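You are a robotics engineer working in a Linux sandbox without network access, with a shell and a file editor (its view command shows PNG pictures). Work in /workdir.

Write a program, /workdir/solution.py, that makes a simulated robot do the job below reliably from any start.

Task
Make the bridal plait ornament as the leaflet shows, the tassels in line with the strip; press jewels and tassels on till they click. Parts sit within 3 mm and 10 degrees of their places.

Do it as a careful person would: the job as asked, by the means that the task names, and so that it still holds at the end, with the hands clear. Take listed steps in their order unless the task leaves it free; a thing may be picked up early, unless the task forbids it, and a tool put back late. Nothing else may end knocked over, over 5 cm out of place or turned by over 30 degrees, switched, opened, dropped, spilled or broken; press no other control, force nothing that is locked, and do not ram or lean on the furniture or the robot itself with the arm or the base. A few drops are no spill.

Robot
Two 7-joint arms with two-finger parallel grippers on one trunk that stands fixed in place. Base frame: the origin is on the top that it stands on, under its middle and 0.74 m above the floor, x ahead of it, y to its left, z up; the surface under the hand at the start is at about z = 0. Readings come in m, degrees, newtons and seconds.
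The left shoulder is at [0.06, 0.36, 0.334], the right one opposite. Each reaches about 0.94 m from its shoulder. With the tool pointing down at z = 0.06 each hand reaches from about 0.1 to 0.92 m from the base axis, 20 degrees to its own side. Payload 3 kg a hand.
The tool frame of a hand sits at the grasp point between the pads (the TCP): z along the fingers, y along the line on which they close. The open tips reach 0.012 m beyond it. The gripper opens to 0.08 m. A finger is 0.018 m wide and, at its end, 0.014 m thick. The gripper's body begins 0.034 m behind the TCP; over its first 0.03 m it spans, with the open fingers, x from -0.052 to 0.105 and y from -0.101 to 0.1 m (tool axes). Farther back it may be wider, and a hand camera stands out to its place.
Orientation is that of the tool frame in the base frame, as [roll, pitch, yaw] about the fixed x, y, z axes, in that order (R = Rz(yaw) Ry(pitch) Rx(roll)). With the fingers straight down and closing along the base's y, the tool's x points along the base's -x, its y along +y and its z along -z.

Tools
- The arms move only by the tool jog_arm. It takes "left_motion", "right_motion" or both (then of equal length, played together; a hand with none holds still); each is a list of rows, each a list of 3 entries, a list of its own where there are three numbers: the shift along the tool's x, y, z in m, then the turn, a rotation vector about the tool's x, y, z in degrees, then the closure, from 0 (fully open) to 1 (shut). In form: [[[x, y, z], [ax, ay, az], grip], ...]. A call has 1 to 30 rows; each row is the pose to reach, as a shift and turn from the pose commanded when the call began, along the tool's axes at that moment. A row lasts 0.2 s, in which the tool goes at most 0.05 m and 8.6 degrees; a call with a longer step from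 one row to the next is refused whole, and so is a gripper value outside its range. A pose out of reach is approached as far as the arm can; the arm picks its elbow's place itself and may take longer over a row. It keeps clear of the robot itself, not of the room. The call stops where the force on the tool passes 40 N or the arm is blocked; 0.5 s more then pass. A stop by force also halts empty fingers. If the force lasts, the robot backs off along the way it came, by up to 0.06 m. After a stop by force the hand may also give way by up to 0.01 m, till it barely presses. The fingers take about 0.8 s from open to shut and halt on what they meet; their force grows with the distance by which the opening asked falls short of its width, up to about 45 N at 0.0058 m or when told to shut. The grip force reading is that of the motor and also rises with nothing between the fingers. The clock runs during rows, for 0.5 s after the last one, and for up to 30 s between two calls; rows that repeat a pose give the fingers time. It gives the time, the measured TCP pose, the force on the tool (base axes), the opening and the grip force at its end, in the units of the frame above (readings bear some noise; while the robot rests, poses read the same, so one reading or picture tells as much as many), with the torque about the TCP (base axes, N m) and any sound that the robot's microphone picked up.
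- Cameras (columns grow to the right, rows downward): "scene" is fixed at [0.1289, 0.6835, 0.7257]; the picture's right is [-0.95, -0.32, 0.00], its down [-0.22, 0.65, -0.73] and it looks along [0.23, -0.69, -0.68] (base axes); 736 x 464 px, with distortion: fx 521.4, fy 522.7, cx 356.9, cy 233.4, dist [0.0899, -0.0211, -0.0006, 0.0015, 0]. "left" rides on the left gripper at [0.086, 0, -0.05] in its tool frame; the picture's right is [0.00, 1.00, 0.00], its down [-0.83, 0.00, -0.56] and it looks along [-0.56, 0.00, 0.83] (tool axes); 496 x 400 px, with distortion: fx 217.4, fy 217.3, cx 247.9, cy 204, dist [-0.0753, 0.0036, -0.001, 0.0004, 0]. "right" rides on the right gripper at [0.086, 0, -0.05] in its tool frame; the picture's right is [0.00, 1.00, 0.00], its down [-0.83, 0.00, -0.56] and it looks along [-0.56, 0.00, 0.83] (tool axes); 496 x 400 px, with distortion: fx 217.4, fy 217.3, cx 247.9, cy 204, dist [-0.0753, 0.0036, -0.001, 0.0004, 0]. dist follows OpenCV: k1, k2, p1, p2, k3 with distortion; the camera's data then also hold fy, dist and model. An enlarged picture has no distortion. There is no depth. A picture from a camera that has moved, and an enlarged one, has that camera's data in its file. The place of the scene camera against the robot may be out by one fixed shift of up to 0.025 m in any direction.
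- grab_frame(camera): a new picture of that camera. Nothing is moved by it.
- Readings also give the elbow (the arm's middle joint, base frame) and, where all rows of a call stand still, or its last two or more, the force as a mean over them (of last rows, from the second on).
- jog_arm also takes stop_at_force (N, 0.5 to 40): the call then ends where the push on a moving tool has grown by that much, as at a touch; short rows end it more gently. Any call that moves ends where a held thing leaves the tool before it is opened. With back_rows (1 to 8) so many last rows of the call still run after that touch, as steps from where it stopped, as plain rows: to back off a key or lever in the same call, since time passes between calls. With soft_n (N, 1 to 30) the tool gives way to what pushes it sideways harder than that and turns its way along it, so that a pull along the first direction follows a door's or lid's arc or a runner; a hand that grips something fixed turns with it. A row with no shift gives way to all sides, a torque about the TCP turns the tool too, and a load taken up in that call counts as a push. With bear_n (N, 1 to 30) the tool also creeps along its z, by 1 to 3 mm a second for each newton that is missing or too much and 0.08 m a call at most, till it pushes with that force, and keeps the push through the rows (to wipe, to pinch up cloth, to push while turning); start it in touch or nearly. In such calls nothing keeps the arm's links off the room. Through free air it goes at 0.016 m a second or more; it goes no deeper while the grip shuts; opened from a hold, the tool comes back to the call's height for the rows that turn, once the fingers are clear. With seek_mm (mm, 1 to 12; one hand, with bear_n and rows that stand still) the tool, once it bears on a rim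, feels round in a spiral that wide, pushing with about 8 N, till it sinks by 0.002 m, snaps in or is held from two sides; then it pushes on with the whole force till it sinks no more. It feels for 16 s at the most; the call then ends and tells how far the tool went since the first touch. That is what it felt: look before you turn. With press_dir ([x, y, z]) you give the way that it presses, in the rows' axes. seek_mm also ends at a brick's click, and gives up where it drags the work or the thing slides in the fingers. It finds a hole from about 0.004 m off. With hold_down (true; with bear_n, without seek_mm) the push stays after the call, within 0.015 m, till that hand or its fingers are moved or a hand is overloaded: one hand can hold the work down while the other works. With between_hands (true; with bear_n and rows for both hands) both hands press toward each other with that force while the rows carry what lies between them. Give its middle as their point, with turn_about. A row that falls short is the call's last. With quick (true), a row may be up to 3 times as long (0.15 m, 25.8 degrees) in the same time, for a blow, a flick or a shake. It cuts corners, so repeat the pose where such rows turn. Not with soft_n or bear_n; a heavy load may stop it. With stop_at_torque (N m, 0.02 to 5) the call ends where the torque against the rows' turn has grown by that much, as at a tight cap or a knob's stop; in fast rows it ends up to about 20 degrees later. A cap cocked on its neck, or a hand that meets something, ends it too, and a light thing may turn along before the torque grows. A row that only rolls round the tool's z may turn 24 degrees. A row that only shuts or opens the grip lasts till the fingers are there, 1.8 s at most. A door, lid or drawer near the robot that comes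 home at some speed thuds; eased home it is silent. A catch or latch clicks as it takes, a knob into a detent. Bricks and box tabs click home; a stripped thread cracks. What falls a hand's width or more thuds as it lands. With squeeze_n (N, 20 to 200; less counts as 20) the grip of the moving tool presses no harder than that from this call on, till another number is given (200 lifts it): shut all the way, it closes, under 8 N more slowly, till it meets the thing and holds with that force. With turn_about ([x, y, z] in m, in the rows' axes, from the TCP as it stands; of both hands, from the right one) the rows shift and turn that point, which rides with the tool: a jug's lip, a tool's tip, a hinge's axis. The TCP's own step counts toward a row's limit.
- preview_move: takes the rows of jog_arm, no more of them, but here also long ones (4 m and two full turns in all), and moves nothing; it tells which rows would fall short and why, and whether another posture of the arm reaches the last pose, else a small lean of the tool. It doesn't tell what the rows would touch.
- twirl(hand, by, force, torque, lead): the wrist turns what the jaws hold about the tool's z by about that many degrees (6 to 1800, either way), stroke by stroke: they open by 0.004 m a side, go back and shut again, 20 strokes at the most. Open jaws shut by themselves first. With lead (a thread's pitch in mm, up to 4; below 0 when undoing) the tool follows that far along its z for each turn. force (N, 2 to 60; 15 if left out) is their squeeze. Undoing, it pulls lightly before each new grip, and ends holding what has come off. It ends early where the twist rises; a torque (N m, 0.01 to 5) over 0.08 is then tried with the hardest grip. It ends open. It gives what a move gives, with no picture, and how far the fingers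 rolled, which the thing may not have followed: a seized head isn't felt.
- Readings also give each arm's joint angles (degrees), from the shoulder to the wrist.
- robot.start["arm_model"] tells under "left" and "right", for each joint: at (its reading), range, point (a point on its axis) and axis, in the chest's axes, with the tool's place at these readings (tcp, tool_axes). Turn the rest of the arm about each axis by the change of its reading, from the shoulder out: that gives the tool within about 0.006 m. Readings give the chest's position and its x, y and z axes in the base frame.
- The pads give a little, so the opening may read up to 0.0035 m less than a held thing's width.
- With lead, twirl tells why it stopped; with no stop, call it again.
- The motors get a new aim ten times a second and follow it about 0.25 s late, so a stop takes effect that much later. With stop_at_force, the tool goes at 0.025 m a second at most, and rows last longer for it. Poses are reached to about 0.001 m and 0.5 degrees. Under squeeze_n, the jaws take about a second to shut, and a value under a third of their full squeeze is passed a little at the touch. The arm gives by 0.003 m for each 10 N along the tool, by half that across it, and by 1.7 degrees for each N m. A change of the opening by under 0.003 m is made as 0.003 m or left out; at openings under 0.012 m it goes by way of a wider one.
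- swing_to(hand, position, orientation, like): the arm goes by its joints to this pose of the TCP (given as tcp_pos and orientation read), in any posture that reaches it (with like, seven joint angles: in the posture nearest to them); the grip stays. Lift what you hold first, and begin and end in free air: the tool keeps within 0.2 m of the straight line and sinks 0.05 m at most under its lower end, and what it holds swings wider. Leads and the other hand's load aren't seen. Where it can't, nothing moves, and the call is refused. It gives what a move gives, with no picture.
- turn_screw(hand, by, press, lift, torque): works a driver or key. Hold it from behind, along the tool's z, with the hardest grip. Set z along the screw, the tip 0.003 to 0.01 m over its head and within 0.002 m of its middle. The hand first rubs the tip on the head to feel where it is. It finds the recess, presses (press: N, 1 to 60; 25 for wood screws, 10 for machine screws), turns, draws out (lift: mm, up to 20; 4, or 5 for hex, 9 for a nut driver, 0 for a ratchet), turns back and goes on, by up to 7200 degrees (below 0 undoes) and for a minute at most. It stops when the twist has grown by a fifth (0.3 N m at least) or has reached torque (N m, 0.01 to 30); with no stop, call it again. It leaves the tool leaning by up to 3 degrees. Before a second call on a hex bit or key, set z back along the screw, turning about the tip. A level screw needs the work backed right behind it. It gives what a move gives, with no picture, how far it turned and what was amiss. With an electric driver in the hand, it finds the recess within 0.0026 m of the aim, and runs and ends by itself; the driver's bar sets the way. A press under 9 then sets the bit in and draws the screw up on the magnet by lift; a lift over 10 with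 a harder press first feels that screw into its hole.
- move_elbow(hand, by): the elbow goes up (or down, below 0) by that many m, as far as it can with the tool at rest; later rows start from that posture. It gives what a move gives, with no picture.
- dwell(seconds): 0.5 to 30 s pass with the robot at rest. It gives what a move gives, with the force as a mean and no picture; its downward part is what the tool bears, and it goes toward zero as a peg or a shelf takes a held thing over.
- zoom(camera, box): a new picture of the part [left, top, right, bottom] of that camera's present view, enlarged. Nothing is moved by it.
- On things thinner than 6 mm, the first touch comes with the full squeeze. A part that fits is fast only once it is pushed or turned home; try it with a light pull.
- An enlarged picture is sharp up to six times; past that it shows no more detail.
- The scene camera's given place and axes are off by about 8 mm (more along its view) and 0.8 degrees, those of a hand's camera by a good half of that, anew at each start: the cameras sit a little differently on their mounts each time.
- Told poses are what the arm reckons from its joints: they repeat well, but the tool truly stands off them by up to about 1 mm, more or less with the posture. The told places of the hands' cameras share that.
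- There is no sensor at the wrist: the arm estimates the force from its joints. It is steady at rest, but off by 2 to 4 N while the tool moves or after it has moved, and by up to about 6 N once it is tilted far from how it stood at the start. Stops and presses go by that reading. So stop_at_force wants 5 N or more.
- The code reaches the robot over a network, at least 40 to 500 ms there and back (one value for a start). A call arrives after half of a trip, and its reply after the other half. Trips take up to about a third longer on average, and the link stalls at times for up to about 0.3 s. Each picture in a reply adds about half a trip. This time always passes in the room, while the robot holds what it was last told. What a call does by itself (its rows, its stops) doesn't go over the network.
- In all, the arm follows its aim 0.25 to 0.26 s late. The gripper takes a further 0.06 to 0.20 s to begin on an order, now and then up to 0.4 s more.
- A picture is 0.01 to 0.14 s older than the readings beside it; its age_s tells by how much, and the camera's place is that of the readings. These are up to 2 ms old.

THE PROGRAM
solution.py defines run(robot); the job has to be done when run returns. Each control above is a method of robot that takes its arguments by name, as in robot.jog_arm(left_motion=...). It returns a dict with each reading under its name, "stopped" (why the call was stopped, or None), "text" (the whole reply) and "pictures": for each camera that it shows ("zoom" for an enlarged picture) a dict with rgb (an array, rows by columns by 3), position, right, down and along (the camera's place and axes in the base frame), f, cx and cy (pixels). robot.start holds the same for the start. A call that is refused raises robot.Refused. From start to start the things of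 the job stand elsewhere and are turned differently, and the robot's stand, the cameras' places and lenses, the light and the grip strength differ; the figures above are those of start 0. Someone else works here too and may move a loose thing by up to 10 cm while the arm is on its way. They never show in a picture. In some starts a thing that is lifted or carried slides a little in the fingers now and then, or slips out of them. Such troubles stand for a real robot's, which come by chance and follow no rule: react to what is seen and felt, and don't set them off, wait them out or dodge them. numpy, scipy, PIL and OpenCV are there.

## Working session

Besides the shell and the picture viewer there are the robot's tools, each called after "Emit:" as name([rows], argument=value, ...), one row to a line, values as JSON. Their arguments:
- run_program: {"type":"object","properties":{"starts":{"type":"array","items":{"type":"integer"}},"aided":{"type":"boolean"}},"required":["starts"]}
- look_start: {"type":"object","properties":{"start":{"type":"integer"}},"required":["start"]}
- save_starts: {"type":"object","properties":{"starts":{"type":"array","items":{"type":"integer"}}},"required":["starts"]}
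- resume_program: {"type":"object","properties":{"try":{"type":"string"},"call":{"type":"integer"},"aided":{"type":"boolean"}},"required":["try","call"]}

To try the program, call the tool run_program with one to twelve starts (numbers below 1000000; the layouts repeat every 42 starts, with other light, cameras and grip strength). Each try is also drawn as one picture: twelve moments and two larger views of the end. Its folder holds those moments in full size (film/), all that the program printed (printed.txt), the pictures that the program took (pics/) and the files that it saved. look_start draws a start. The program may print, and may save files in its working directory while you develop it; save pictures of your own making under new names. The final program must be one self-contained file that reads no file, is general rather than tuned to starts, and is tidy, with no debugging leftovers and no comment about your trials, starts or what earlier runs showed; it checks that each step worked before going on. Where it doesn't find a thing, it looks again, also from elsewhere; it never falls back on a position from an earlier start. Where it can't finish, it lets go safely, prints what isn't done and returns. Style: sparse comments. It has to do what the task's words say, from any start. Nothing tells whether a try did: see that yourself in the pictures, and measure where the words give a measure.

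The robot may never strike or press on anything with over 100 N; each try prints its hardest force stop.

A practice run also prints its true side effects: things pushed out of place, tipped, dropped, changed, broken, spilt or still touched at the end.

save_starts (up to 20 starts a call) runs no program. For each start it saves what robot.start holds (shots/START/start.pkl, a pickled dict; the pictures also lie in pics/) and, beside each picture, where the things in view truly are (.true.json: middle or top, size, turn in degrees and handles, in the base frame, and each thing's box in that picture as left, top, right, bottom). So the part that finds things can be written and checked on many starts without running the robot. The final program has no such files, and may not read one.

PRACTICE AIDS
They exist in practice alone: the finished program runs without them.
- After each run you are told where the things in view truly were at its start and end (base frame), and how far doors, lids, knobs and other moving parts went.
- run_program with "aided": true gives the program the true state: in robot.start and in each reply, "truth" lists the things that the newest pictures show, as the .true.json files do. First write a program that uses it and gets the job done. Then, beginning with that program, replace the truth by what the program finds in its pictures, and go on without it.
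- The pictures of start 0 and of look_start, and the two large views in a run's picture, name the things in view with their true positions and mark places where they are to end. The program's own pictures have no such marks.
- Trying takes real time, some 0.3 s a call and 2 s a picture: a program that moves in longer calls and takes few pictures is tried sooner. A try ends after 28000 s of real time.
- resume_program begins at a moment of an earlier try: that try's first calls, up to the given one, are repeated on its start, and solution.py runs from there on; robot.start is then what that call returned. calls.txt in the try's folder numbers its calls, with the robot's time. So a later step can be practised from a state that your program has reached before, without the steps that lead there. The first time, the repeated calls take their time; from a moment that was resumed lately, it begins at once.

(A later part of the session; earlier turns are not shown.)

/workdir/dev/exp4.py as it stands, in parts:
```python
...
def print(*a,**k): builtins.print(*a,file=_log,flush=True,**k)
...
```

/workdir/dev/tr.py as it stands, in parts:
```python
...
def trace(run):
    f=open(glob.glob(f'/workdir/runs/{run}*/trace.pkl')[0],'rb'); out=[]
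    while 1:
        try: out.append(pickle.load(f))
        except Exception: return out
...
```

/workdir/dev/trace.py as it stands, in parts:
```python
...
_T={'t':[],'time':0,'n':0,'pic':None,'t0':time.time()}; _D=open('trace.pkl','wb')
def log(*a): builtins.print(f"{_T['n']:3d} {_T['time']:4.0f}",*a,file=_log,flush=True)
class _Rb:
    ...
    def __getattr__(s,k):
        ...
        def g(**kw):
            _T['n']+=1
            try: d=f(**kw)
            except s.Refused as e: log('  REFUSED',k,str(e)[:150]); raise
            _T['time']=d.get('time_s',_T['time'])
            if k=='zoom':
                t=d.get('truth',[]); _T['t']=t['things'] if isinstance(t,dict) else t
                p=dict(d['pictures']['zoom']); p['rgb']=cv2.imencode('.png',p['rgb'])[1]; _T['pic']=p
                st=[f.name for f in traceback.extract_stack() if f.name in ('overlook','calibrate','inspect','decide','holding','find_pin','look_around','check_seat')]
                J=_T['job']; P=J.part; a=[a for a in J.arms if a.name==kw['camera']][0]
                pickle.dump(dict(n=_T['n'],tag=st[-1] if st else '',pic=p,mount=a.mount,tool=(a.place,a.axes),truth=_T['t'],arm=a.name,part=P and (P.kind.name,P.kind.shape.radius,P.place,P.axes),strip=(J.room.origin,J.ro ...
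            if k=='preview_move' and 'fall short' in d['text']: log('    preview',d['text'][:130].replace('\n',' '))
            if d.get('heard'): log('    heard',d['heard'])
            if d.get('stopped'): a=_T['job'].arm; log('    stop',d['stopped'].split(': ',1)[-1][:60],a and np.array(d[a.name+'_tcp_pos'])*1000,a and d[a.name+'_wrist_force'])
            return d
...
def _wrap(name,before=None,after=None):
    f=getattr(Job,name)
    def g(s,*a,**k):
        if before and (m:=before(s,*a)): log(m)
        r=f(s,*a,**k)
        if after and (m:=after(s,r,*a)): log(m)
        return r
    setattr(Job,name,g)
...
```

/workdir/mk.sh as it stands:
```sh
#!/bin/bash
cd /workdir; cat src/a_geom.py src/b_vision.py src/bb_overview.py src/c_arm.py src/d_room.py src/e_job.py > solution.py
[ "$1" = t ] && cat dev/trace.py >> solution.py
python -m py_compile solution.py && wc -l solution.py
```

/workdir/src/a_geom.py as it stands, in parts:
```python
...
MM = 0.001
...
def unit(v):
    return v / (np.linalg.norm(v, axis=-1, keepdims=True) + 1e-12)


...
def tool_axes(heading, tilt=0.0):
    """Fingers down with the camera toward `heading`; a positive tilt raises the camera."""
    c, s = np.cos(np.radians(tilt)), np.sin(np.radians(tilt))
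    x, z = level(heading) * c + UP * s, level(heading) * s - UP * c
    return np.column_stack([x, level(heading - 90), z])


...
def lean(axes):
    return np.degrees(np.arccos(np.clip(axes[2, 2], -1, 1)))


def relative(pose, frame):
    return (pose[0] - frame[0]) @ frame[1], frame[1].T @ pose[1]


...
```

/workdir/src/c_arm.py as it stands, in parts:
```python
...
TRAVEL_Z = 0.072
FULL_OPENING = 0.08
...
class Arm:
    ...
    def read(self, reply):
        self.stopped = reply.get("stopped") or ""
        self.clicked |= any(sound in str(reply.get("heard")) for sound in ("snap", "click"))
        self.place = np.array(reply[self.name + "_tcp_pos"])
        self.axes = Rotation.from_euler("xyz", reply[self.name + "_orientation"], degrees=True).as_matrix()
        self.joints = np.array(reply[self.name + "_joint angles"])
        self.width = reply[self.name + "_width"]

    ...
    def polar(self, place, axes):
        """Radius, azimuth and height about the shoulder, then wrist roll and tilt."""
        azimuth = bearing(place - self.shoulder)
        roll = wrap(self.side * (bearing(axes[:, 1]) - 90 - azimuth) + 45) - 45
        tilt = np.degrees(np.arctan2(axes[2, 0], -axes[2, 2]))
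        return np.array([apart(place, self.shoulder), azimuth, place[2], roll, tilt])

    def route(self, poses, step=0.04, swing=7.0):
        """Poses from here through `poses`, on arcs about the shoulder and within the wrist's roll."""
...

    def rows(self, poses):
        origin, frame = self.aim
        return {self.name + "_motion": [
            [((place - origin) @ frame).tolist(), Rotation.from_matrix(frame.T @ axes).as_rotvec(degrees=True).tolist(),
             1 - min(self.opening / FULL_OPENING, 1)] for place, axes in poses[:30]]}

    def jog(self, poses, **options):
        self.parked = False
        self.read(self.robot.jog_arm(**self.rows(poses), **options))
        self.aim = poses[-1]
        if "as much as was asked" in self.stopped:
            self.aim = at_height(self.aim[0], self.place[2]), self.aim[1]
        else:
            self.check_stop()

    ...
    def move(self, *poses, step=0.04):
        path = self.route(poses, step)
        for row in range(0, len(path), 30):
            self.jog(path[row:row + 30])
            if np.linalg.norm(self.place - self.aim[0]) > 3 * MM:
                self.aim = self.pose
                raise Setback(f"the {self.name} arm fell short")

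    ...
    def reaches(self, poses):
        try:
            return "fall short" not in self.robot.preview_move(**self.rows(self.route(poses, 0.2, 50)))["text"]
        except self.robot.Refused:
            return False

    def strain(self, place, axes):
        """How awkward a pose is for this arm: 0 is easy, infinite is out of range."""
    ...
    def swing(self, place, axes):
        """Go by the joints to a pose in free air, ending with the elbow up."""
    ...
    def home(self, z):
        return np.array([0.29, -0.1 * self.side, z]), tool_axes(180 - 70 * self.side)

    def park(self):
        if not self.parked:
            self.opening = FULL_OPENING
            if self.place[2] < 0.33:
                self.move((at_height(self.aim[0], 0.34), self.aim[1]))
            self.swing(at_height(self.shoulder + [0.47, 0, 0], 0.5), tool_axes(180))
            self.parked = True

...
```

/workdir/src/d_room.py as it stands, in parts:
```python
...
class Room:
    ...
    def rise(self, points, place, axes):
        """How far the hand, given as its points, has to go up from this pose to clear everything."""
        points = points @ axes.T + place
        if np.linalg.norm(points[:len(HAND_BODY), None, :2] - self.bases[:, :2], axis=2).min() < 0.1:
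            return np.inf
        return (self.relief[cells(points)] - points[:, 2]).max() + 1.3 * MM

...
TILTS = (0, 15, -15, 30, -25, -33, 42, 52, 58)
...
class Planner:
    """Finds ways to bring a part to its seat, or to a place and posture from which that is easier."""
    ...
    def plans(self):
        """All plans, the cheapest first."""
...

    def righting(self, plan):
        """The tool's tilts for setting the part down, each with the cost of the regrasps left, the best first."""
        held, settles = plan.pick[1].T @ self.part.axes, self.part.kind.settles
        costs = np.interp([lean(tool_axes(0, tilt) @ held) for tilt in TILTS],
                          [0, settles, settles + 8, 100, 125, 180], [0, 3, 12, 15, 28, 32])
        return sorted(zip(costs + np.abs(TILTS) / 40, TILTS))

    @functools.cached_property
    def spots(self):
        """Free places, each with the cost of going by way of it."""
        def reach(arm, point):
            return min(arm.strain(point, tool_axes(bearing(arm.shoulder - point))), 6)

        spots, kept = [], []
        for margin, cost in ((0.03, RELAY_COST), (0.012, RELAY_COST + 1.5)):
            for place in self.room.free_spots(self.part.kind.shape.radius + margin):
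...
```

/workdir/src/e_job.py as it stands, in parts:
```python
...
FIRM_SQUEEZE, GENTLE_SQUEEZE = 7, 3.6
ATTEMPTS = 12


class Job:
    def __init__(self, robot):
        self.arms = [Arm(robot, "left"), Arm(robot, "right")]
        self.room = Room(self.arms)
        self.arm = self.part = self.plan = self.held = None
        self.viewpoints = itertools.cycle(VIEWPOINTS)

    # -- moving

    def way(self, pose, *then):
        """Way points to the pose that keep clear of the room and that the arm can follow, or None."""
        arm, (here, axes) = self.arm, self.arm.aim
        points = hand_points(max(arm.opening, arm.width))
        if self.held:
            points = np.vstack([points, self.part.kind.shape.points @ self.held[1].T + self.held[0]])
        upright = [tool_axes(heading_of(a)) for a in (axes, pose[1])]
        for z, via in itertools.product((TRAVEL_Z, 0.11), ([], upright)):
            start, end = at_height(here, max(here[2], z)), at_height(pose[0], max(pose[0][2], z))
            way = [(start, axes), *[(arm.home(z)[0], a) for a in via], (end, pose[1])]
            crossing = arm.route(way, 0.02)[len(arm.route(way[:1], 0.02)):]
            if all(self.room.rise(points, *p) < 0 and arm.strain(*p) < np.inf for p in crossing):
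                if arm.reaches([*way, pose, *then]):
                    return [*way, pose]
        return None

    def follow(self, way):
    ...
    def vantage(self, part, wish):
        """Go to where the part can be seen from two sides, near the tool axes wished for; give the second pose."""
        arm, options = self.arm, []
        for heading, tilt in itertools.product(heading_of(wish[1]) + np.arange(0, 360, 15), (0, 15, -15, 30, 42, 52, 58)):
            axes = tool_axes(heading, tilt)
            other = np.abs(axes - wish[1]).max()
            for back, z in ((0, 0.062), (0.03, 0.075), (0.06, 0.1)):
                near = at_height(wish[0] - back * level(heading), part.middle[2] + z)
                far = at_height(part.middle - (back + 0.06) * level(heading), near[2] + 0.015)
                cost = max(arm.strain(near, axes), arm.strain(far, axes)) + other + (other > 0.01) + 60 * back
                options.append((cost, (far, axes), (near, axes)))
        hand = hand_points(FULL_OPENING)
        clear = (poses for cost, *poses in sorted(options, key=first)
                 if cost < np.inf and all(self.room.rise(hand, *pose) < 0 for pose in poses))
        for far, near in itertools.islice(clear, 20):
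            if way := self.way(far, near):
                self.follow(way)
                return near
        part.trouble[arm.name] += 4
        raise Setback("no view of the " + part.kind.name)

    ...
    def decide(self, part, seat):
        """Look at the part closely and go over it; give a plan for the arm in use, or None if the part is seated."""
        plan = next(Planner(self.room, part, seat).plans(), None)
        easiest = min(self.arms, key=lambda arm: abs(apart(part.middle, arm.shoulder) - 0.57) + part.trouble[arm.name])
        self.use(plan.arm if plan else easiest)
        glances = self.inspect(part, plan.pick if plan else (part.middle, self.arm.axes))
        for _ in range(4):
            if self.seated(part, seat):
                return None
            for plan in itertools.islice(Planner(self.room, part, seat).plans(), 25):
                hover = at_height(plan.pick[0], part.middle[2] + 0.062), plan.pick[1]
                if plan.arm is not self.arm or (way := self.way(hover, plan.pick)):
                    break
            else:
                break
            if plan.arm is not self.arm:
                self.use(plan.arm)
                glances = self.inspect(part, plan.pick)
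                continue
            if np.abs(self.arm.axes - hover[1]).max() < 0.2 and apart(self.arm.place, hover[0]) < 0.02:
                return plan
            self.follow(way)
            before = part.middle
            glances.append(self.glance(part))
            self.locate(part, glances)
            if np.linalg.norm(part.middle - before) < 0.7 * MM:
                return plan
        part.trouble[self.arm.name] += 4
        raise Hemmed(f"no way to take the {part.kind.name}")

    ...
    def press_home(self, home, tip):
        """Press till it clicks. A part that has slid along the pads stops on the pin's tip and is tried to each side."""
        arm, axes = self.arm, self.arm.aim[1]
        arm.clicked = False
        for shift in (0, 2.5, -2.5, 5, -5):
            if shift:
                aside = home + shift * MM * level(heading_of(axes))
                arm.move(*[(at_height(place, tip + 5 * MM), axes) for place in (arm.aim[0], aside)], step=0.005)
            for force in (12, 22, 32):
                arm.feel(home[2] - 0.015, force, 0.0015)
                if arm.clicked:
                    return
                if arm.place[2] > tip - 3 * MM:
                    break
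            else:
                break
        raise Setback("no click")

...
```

View /workdir/runs/025_start6/film.png

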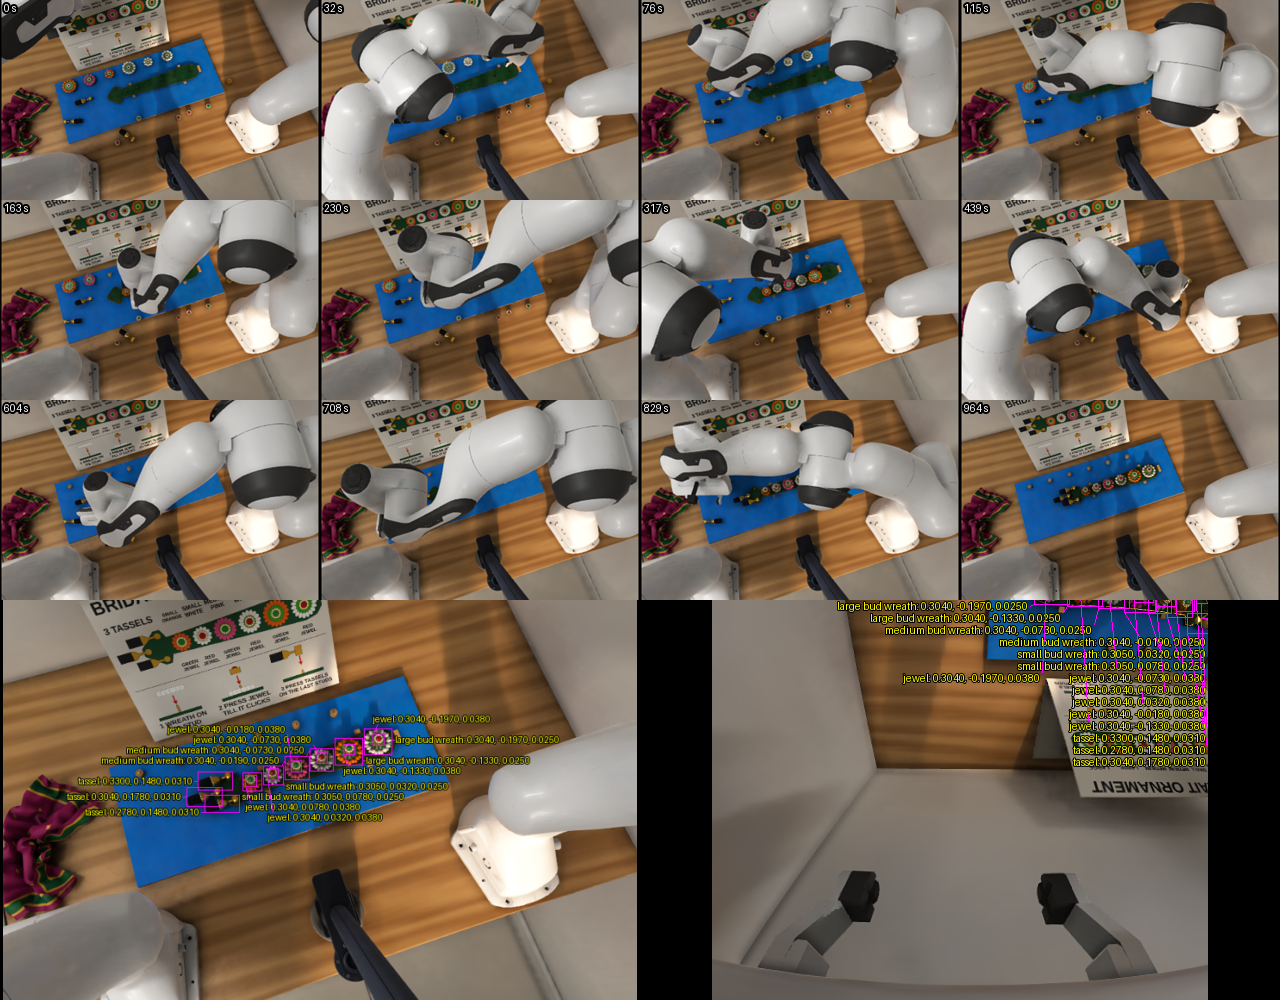

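```bash
cd /workdir; mkdir -p bak; cp -r src bak/src1; cat > dev/l.sh <<'E'
#!/bin/bash
# l.sh run start from to
awk -v a=$3 -v b=$4 '$1>=a && $1<=b' /workdir/runs/$1_start$2/log.txt | sed 's/the force on the tool changed by as much as was asked; the c//; s/true-est//' | tr -s ' ' | awk '/preview/{if(++p>2)next} !/preview/{p=0} {print}' | cut -c1-190
E
chmod +x dev/l.sh; dev/l.sh 025 0 404 462; echo; dev/l.sh 025 6 205 228;  dev/l.sh 025 6 490 850
```

```text
406 571 loc r None [337.1 359.8 12. ] lean 0 yaw -79 | [ 0.9 0.3 -0.6] tilt 1 yaw 101.0
409 574 loc r None [337.1 359.8 12. ] lean 0 yaw -79 | [ 0.9 0.3 -0.6] tilt 1 yaw 101.0
409 574 take 6.0 w68.5 [342.1 332.8 29. ] h191 t0 -> RELAY [339.9 300. 29.5] h270 t0
413 582 width 68.2 held [ 0.5 27.5 16.6] pitch 0.1 yaw -90 j[73. 55. -7. 73. 7. 53. 54.]
416 588 release [340. 300.4 29.9] h270 t0 j[ 61. 54. 8. 82. -9. 45. -18.]
423 597 loc r None [312.9 298. 12. ] lean 0 yaw 0 | [ 0.6 -0.1 -0.6] tilt 1 yaw -180.0
424 597 take 0.6 w13.5 [312.9 298. 28. ] h180 t0 -> FIT [355.4 199. 36.5] h270 t0
428 605 width 13.1 held [ 0.4 -0. 15.6] pitch 0.1 yaw -180 j[75. 47. -7. 88. 8. 45. 64.]
431 609 pin 29.53710608106639 origin [352.3 10.3]
433 612 slide(tool) [ 1.6 0.5 12.7] tilt 18/0 yaw -88.0
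434 615 stop [352.8 199.1 41.6] [0.7, -0.1, 2.0]
436 619 stop [352.6 198.2 41.5] [0.3, 2.6, 1.9]
438 623 stop [352.4 201.1 44.7] [1.0, -0.3, -0.1]
440 626 stop [352.6 194.1 47.3] [0.7, 1.1, 0.1]
442 630 stop [352.8 204.4 45.1] [0.3, -0.3, 0.1]
442 630 SETBACK Setback no click | [ 11.6 -74.1 8.4] tilt 18 yaw -88.0
446 636 stop [299.6 247.7 30.8] [0.9, 0.1, 0.5]
446 636 release [299.6 247.7 30.8] h270 t-0 j[ 60. 44. 9. 101. -12. 35. -14.]
453 644 loc r None [299.8 248. 12. ] lean 0 yaw 94 | [ 0. -0.5 -0.6] tilt 1 yaw -86.0
454 644 take 0.0 w13.5 [299.8 248. 28. ] h274 t0 -> FIT [352.7 198.3 36.5] h270 t0
458 653 width 12.9 held [-0.5 0. 15.9] pitch -0.0 yaw -180 j[ 57. 40. 12. 102. -12. 39. -18.]
461 655 pin 29.780579631456806 origin [352.1 9.1]

205 242 loc l white [301.6 -75.6 19. ] lean 0 yaw 7 | [ 0.4 0.6 -0. ] tilt 0 yaw 17.0
205 242 == orange wreath on stud 5 (real 263 cpu 23)
210 248 loc l orange [397.3 291.5 22. ] lean 0 yaw 1 | [ 0.7 0.5 -0. ] tilt 0 yaw -59.0
214 253 loc l orange [397.4 291.4 22. ] lean 0 yaw 0 | [ 0.6 0.6 -0. ] tilt 0 yaw -59.0
214 253 take 2.9 w56 [397.7 290. 30.8] h105 t15 -> FIT [ 300.5 -135.8 34.6] h75 t15
218 260 stop the held thing left the tool; the commanded pose is now the [397.9 290.1 30.6] [1.0, 1.3, 1.4]
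220 261 holding True w52.2
221 264 width 52.2 held [-0.9 -0. 8.7] pitch 15.2 yaw 104 j[ 42. 6. -28. 160. -25. 24. -37.]
222 264 holding True w52.2
222 264 SETBACK Setback no free way | [-0.4 0.6 41. ] tilt 0 yaw -59.0
223 264 holding True w52.2
224 264 holding True w52.2
227 272 release [229.4 -25.8 27.6] h30 t-0 j[ 66. 21. 0. 150. 0. 9. -84.]
494 665 loc r None [115.1 101.9 9.1] lean 86 yaw 38 | [ 0.9 -0.2 -0.5] tilt 108 yaw -141.0
497 668 loc r None [114.3 102.6 13.3] lean 113 yaw 38 | [ 0.9 -0.3 0.2] tilt 108 yaw -141.0
500 671 loc r None [114.2 102.6 13.6] lean 114 yaw 38 | [ 0.9 -0.2 0.2] tilt 108 yaw -141.0
500 671 take 23.9 w20 [144.5 137.9 16.5] h218 t30 -> RELAY [222.1 200.6 64.3] h210 t-33
504 679 width 19.2 held [39.1 -9.1 25.7] pitch -149.0 yaw 180 j[ 63. 31. 12. 117. 13. 58. 28.]
508 686 release [223. 201.5 65.4] h210 t-33 j[ 94. 32. -22. 123. -74. 13. 118.]
511 689 preview right hand would fall short: row 5, 6, 7 (row 5: the arm would meet the other arm; short by 0.008 m and 139.0 degrees; another pos
512 689 preview right hand would fall short: row 6, 7, 8, 9 (row 6: the arm would meet the robot's body; short by 0.0 m and 77.0 degrees; another 
520 702 SETBACK Lost the tassel is not where it was | [ 26.7 3.5 -23.4] tilt 108 yaw -167.0
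526 708 stock jN(251,313)0.55 tN(254,317)1.00 tN(252,205)0.99
531 715 loc r None [220.9 190.3 28.4] lean 122 yaw 13 | [ 1.3 -1. 0.2] tilt 108 yaw -167.0
534 719 loc r None [221.3 190. 27.8] lean 120 yaw 13 | [ 0.9 -0.9 0.4] tilt 108 yaw -167.0
534 719 take 24.1 w20 [264.5 208.6 28.5] h193 t42 -> RELAY [238.9 198.8 67. ] h210 t-33
538 727 width 19.4 held [34.4 -8.6 32.4] pitch -139.6 yaw -180 j[59. 47. 2. 88. 30. 77. 34.]
542 734 release [238.8 199.1 68. ] h210 t-33 j[102. 34. -32. 124. -67. 7. 113.]
549 742 loc r None [233.7 186.8 28.9] lean 125 yaw 24 | [ 0.9 0.1 -0.2] tilt 108 yaw -156.0
553 748 loc r None [234.2 186.4 27.1] lean 118 yaw 24 | [ 0.6 -0.2 0.2] tilt 108 yaw -156.0
553 748 take 24.5 w68.5 [254.1 208.2 29.5] h294 t0 -> RELAY [ 450. -376.9 18.3] h270 t-33
557 755 width 68.4 held [11.7 27.5 2.4] pitch -117.8 yaw -90 j[ 49. 35. 22. 115. -22. 35. -28.]
561 762 release [242.5 200.5 30.1] h0 t-33 j[ 62. 42. 4. 103. 34. 55. -140.]
568 771 loc r None [231.7 172.9 24.9] lean 110 yaw 90 | [ 0.2 -0.5 0.3] tilt 72 yaw -90.0
571 775 loc r None [251.3 172.9 20.3] lean 79 yaw 90 | [ 1.2 -0.4 -0.2] tilt 72 yaw -90.0
575 780 loc r None [251.5 173.2 20.7] lean 80 yaw 90 | [ 1.1 -0.6 -0.2] tilt 72 yaw -90.0
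575 780 take 11.3 w68.5 [237.9 200.4 28.5] h0 t30 -> RELAY [324.3 274.9 29.8] h0 t-33
579 788 width 68.3 held [ 7.5 27.5 13.3] pitch -50.2 yaw -90 j[104. 34. -28. 121. -33. 27. -70.]
582 793 release [324.7 275.3 29.8] h0 t-33 j[ 50. 60. 15. 72. 17. 67. -129.]
589 800 loc r None [321.4 247.7 12. ] lean 0 yaw 90 | [ 1.5 -0.3 -0.6] tilt 1 yaw -90.0
592 805 loc r None [321.7 247.9 12. ] lean 0 yaw 90 | [ 1.3 -0.4 -0.6] tilt 1 yaw -90.0
592 805 take 0.6 w13.5 [321.4 247.7 28. ] h270 t0 -> FIT [276.8 120.2 36.5] h270 t0
596 813 width 13.1 held [ 0.4 0. 16. ] pitch -0.0 yaw 180 j[ 81. 41. -16. 100. 16. 41. -32.]
599 815 pin 31.630088515049255 origin [302.2 -37.6]
601 817 slide(tool) [ 0.6 -1.5 -0. ] tilt 1/0 yaw -90.0
602 820 heard snap
602 820 stop [277.4 121.5 36.7] [-1.0, 1.1, -0.8]
602 820 release [277.4 121.5 36.7] h270 t-0 j[ 83. 30. -15. 129. 20. 23. -38.]
604 824 == tassel 3 (real 959 cpu 60)
609 831 loc r None [257.3 340.5 12. ] lean 0 yaw -105 | [ 1.8 0.1 -0.6] tilt 1 yaw 75.0
610 831 preview right hand would fall short: row 7, 8, 9, 10, 11 (row 7: joint 7 at its end (1 is at the shoulder); short by 0.0 m and 75.0 degree
611 831 preview right hand would fall short: row 7, 8, 9, 10, 11 (row 7: joint 7 at its end (1 is at the shoulder); short by 0.0 m and 78.0 degree
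617 836 loc r None [257.3 340.6 12. ] lean 0 yaw -105 | [ 1.7 0. -0.6] tilt 1 yaw 75.0
617 836 take 8.9 w68.5 [252. 313.5 28.8] h165 t15 -> RELAY [311.6 299.1 29.3] h150 t15
621 843 width 68.3 held [-2.7 27.5 17.1] pitch 15.0 yaw -90 j[ 86. 49. -19. 86. 37. 53. 64.]
624 847 release [312.3 299.5 30.1] h150 t15 j[ 83. 54. -20. 86. 44. 48. 69.]
627 850 preview right hand would fall short: row 5, 6, 7, 8, 9 (row 5: the arm would meet the robot's body; short by 0.004 m and 122.0 degrees; an
628 850 preview right hand would fall short: row 7, 8, 9, 10, 11, 12 (row 7: joint 7 at its end (1 is at the shoulder); short by 0.0 m and 101.0 d
690 850 SETBACK Setback no view of the tassel | [-58.7 13.6 -1.5] tilt 1 yaw 75.0
691 850 preview right hand would fall short: row 5, 6, 7, 8, 9 (row 5: the arm would meet the robot's body; short by 0.004 m and 122.0 degrees; an
692 850 preview right hand would fall short: row 7, 8, 9, 10, 11, 12 (row 7: joint 7 at its end (1 is at the shoulder); short by 0.0 m and 101.0 d
754 850 SETBACK Setback no view of the tassel | [-58.7 13.6 -1.5] tilt 1 yaw 75.0
755 850 preview right hand would fall short: row 5, 6, 7, 8, 9 (row 5: the arm would meet the robot's body; short by 0.004 m and 122.0 degrees; an
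756 850 preview right hand would fall short: row 7, 8, 9, 10, 11, 12 (row 7: joint 7 at its end (1 is at the shoulder); short by 0.0 m and 101.0 d
818 850 SETBACK Setback no view of the tassel | [-58.7 13.6 -1.5] tilt 1 yaw 75.0
829 906 loc l None [326.2 323.1 12. ] lean 0 yaw -120 | [-0.3 0.6 -0.6] tilt 1 yaw 60.0
832 909 loc l None [326.3 323.2 12. ] lean 0 yaw -120 | [-0.3 0.5 -0.6] tilt 1 yaw 60.0
832 909 take 12.1 w68.5 [316.4 297.1 28.5] h150 t42 -> RELAY [222.4 46. 29. ] h120 t42
836 917 width 68.2 held [-7.7 27.5 15.7] pitch 42.2 yaw -90 j[ 38. 12. -19. 152. -5. 58. -8.]
839 923 release [222.2 45.9 29.2] h120 t42 j[ 61. 28. 1. 133. 1. 62. 1.]
846 931 loc l None [243.5 63.5 12. ] lean 0 yaw -150 | [ 0.4 0.2 -0.6] tilt 1 yaw 30.0
849 934 loc l None [243.5 63.6 12. ] lean 0 yaw -150 | [ 0.5 0. -0.6] tilt 1 yaw 30.0
849 934 take 4.6 w13.5 [245. 64.4 27.8] h210 t15 -> FIT [328.8 118.4 36.3] h90 t15
```

```bash
cd /workdir; python - <<'E'
s=open('src/c_arm.py').read()
a=s.index("    def rows(self"); b=s.index("    def jog(self")
s=s[:a]+'''    def rows(self, poses):
        """The poses as rows for the robot, with a turn that runs on smoothly past half a revolution."""
        rows, last = [], np.zeros(3)
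        for shift, axes in (relative(pose, self.aim) for pose in poses[:30]):
            vector = Rotation.from_matrix(axes).as_rotvec(degrees=True)
            last = min(vector, vector - 360 * unit(vector), key=lambda v: np.linalg.norm(v - last))
            rows.append([shift.tolist(), last.tolist(), 1 - min(self.opening / FULL_OPENING, 1)])
        return {self.name + "_motion": rows}

'''+s[b:]
open('src/c_arm.py','w').write(s)
E
cat > dev/exp5.py <<'E'

np.set_printoptions(suppress=True,precision=0)
def run(robot):
    arms=[Arm(robot,'left'),Arm(robot,'right')]
    print(robot.start['arm_model']['right']['range'])
    for a in arms: a.park()
    a.swing(*a.home(0.34)); a.move(a.home(0.14)); P=np.array([0.312,0.25,0.1])
    a.move((P,tool_axes(150,15))); print(a.joints)
    for h in (0,45,60,75,90):
        print(h,a.polar(P,tool_axes(h))[3],robot.preview_move(**a.rows(a.route([(P,tool_axes(h))],0.2,50)))['text'][:150])
    a.move((P,tool_axes(60))); print(a.joints)
E
cat src/a_geom.py src/c_arm.py dev/exp5.py > solution.py
```

```text
(no output)
```

Emit:
run_program(starts=[0], aided=true)

```text
start 0: the program ran to its end; ended at 25 s after 14 calls; force stops 0; side effects: none; picture: runs/026_start0/film.png
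truly, at the start (base frame, m): large bud wreath middle [0.448, 0.087, 0.028], turned -90.0 degrees; large bud wreath middle [0.448, 0.342, 0.028], turned -59.0 degrees; medium bud wreath middle [0.448, -0.083, 0.028], turned -28.0 degrees; medium bud wreath middle [0.448, 0.257, 0.028], turned 3.0 degrees; small bud wreath middle [0.448, 0.002, 0.028], turned 34.0 degrees; small bud wreath middle [0.448, 0.172, 0.028], turned 65.0 degrees; jewel middle [0.355, -0.256, 0.019], turned -62.0 degrees; jewel middle [0.207, 0.26, 0.007], turned -75.0 degrees; jewel middle [0.229, -0.255, 0.019], turned -13.0 degrees; jewel middle [0.191, -0.032, 0.007], turned 76.0 degrees; jewel middle [0.254, 0.207, 0.019], turned -42.0 degrees; jewel middle [0.312, -0.245, 0.019], turned -130.0 degrees; tassel middle [0.18, 0.176, 0.01], turned -147.0 degrees; tassel middle [0.342, 0.333, 0.022], turned 101.0 degrees; tassel middle [0.235, 0.085, 0.022], turned 80.0 degrees; plait ornament leaflet middle [0.613, 0.08, 0.133], turned -94.0 degrees
truly, at the end (base frame, m): large bud wreath middle [0.448, 0.087, 0.028], turned -90.0 degrees; large bud wreath middle [0.448, 0.342, 0.028], turned -59.0 degrees; medium bud wreath middle [0.448, -0.083, 0.028], turned -28.0 degrees; medium bud wreath middle [0.448, 0.257, 0.028], turned 3.0 degrees; small bud wreath middle [0.448, 0.002, 0.028], turned 34.0 degrees; small bud wreath middle [0.448, 0.172, 0.028], turned 65.0 degrees; jewel middle [0.207, 0.26, 0.007], turned -75.0 degrees; jewel middle [0.229, -0.255, 0.019], turned -13.0 degrees; jewel middle [0.191, -0.032, 0.007], turned 76.0 degrees; jewel middle [0.254, 0.207, 0.019], turned -42.0 degrees; jewel middle [0.312, -0.245, 0.019], turned -130.0 degrees; tassel middle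 [0.18, 0.176, 0.01], turned -147.0 degrees; tassel middle [0.342, 0.333, 0.022], turned 101.0 degrees; tassel middle [0.235, 0.085, 0.022], turned 80.0 degrees; plait board middle [0.353, 0.072, 0.013], turned -90.0 degrees; plait strip middle [0.353, 0.01, 0.025], turned -90.0 degrees
[[-164.0, 164.0], [-99.0, 99.0], [-164.0, 164.0], [6.0, 174.0], [-164.0, 164.0], [-33.0, 179.0], [-209.0, 119.0]]
[ 68.  37.  -3. 102.  25.  43.  77.]
0 -112.45426488099753 every row is in reach
45 -157.45426488099753 every row is in reach
60 -172.45426488099753 every row is in reach
75 -187.45426488099753 every row is in reach
90 -202.45426488099753 every row is in reach
[  37.   43.   34.  100.  -32.   47. -153.]
```

```bash
cd /workdir; python - <<'E'
s=open('src/d_room.py').read()
a=s.index("        held, settles = plan.pick[1].T"); b=s.index("    @functools.cached_property")
s=s[:a]+'''        kind, held, options = self.part.kind, plan.pick[1].T @ self.part.axes, []
        for tilt in TILTS:
            axes = tool_axes(0, tilt) @ held
            regrasps = np.interp(lean(axes), [0, kind.settles, kind.settles + 8, 100, 125, 180], [0, 3, 12, 15, 28, 32])
            topple = max(np.ptp(kind.shape.points @ axes[2]) / MM - 28, 0) / 2
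            options.append((regrasps + topple + abs(tilt) / 40, tilt))
        return sorted(options)

'''+s[b:]
open('src/d_room.py','w').write(s)
s=open('src/e_job.py').read()
s=s.replace("itertools.product((TRAVEL_Z, 0.11), ([], upright))","itertools.product((TRAVEL_Z, 0.13), ([], upright))")
s=s.replace("""            if all(self.room.rise(points, *p) < 0 and arm.strain(*p) < np.inf for p in crossing):
                if arm.reaches([*way, pose, *then]):
                    return [*way, pose]
        return None
""","""            if all(self.room.rise(points, *p) < 0 for p in crossing) and arm.reaches([*way, pose, *then]):
                return [*way, pose]
        return None
""")
s=s.replace("""        for far, near in itertools.islice(clear, 20):
""","""        for far, near in itertools.islice(varied(clear, first), 12):
""").replace("for plan in itertools.islice(Planner(self.room, part, seat).plans(), 25):","for plan in itertools.islice(varied(Planner(self.room, part, seat).plans(), lambda plan: plan.pick), 16):")
s=s.replace("class Job:",'''def varied(options, pose_of):
    """The options, less those whose tool axes are much like those of an earlier one."""
    earlier = []
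    for option in options:
        if all(np.abs(pose_of(option)[1] - axes).max() > min(0.04 * len(earlier), 0.3) for axes in earlier):
            earlier.append(pose_of(option)[1])
            yield option


class Job:''')
s=s.replace("tip - 3 * MM","tip - 1.5 * MM").replace("ATTEMPTS = 12","ATTEMPTS = 20")
open('src/e_job.py','w').write(s)
s=open('dev/trace.py').read()
s=s.replace("def run(robot):",'''def _dump(s,e,seat):
    if _T.setdefault('dumps',0)<6 and not isinstance(e,(Lost,Slipped)):
        _T['dumps']+=1; P=lambda p:(p.kind.name,p.kind.shape.radius,p.colour,p.place,p.axes,p.score,p is s.part)
        pickle.dump(dict(tall=np.float16(s.room.tall),strip=(s.room.origin,s.room.heading),loose=[P(p) for p in s.room.loose],seats=[x.part and P(x.part) for x in s.room.seats],seat=s.room.seats.index(seat),arm=s.arm and s.arm.name,aim=s.arm and s.arm.aim,held=s.held),open(f"dump{_T['n']}.pkl",'wb'))
_wrap('recover',_dump)
def run(robot):''').replace("d['text'][:130]","d['text'][28:170]")
open('dev/trace.py','w').write(s)
E
./mk.sh t
```

```text
1506 solution.py
```

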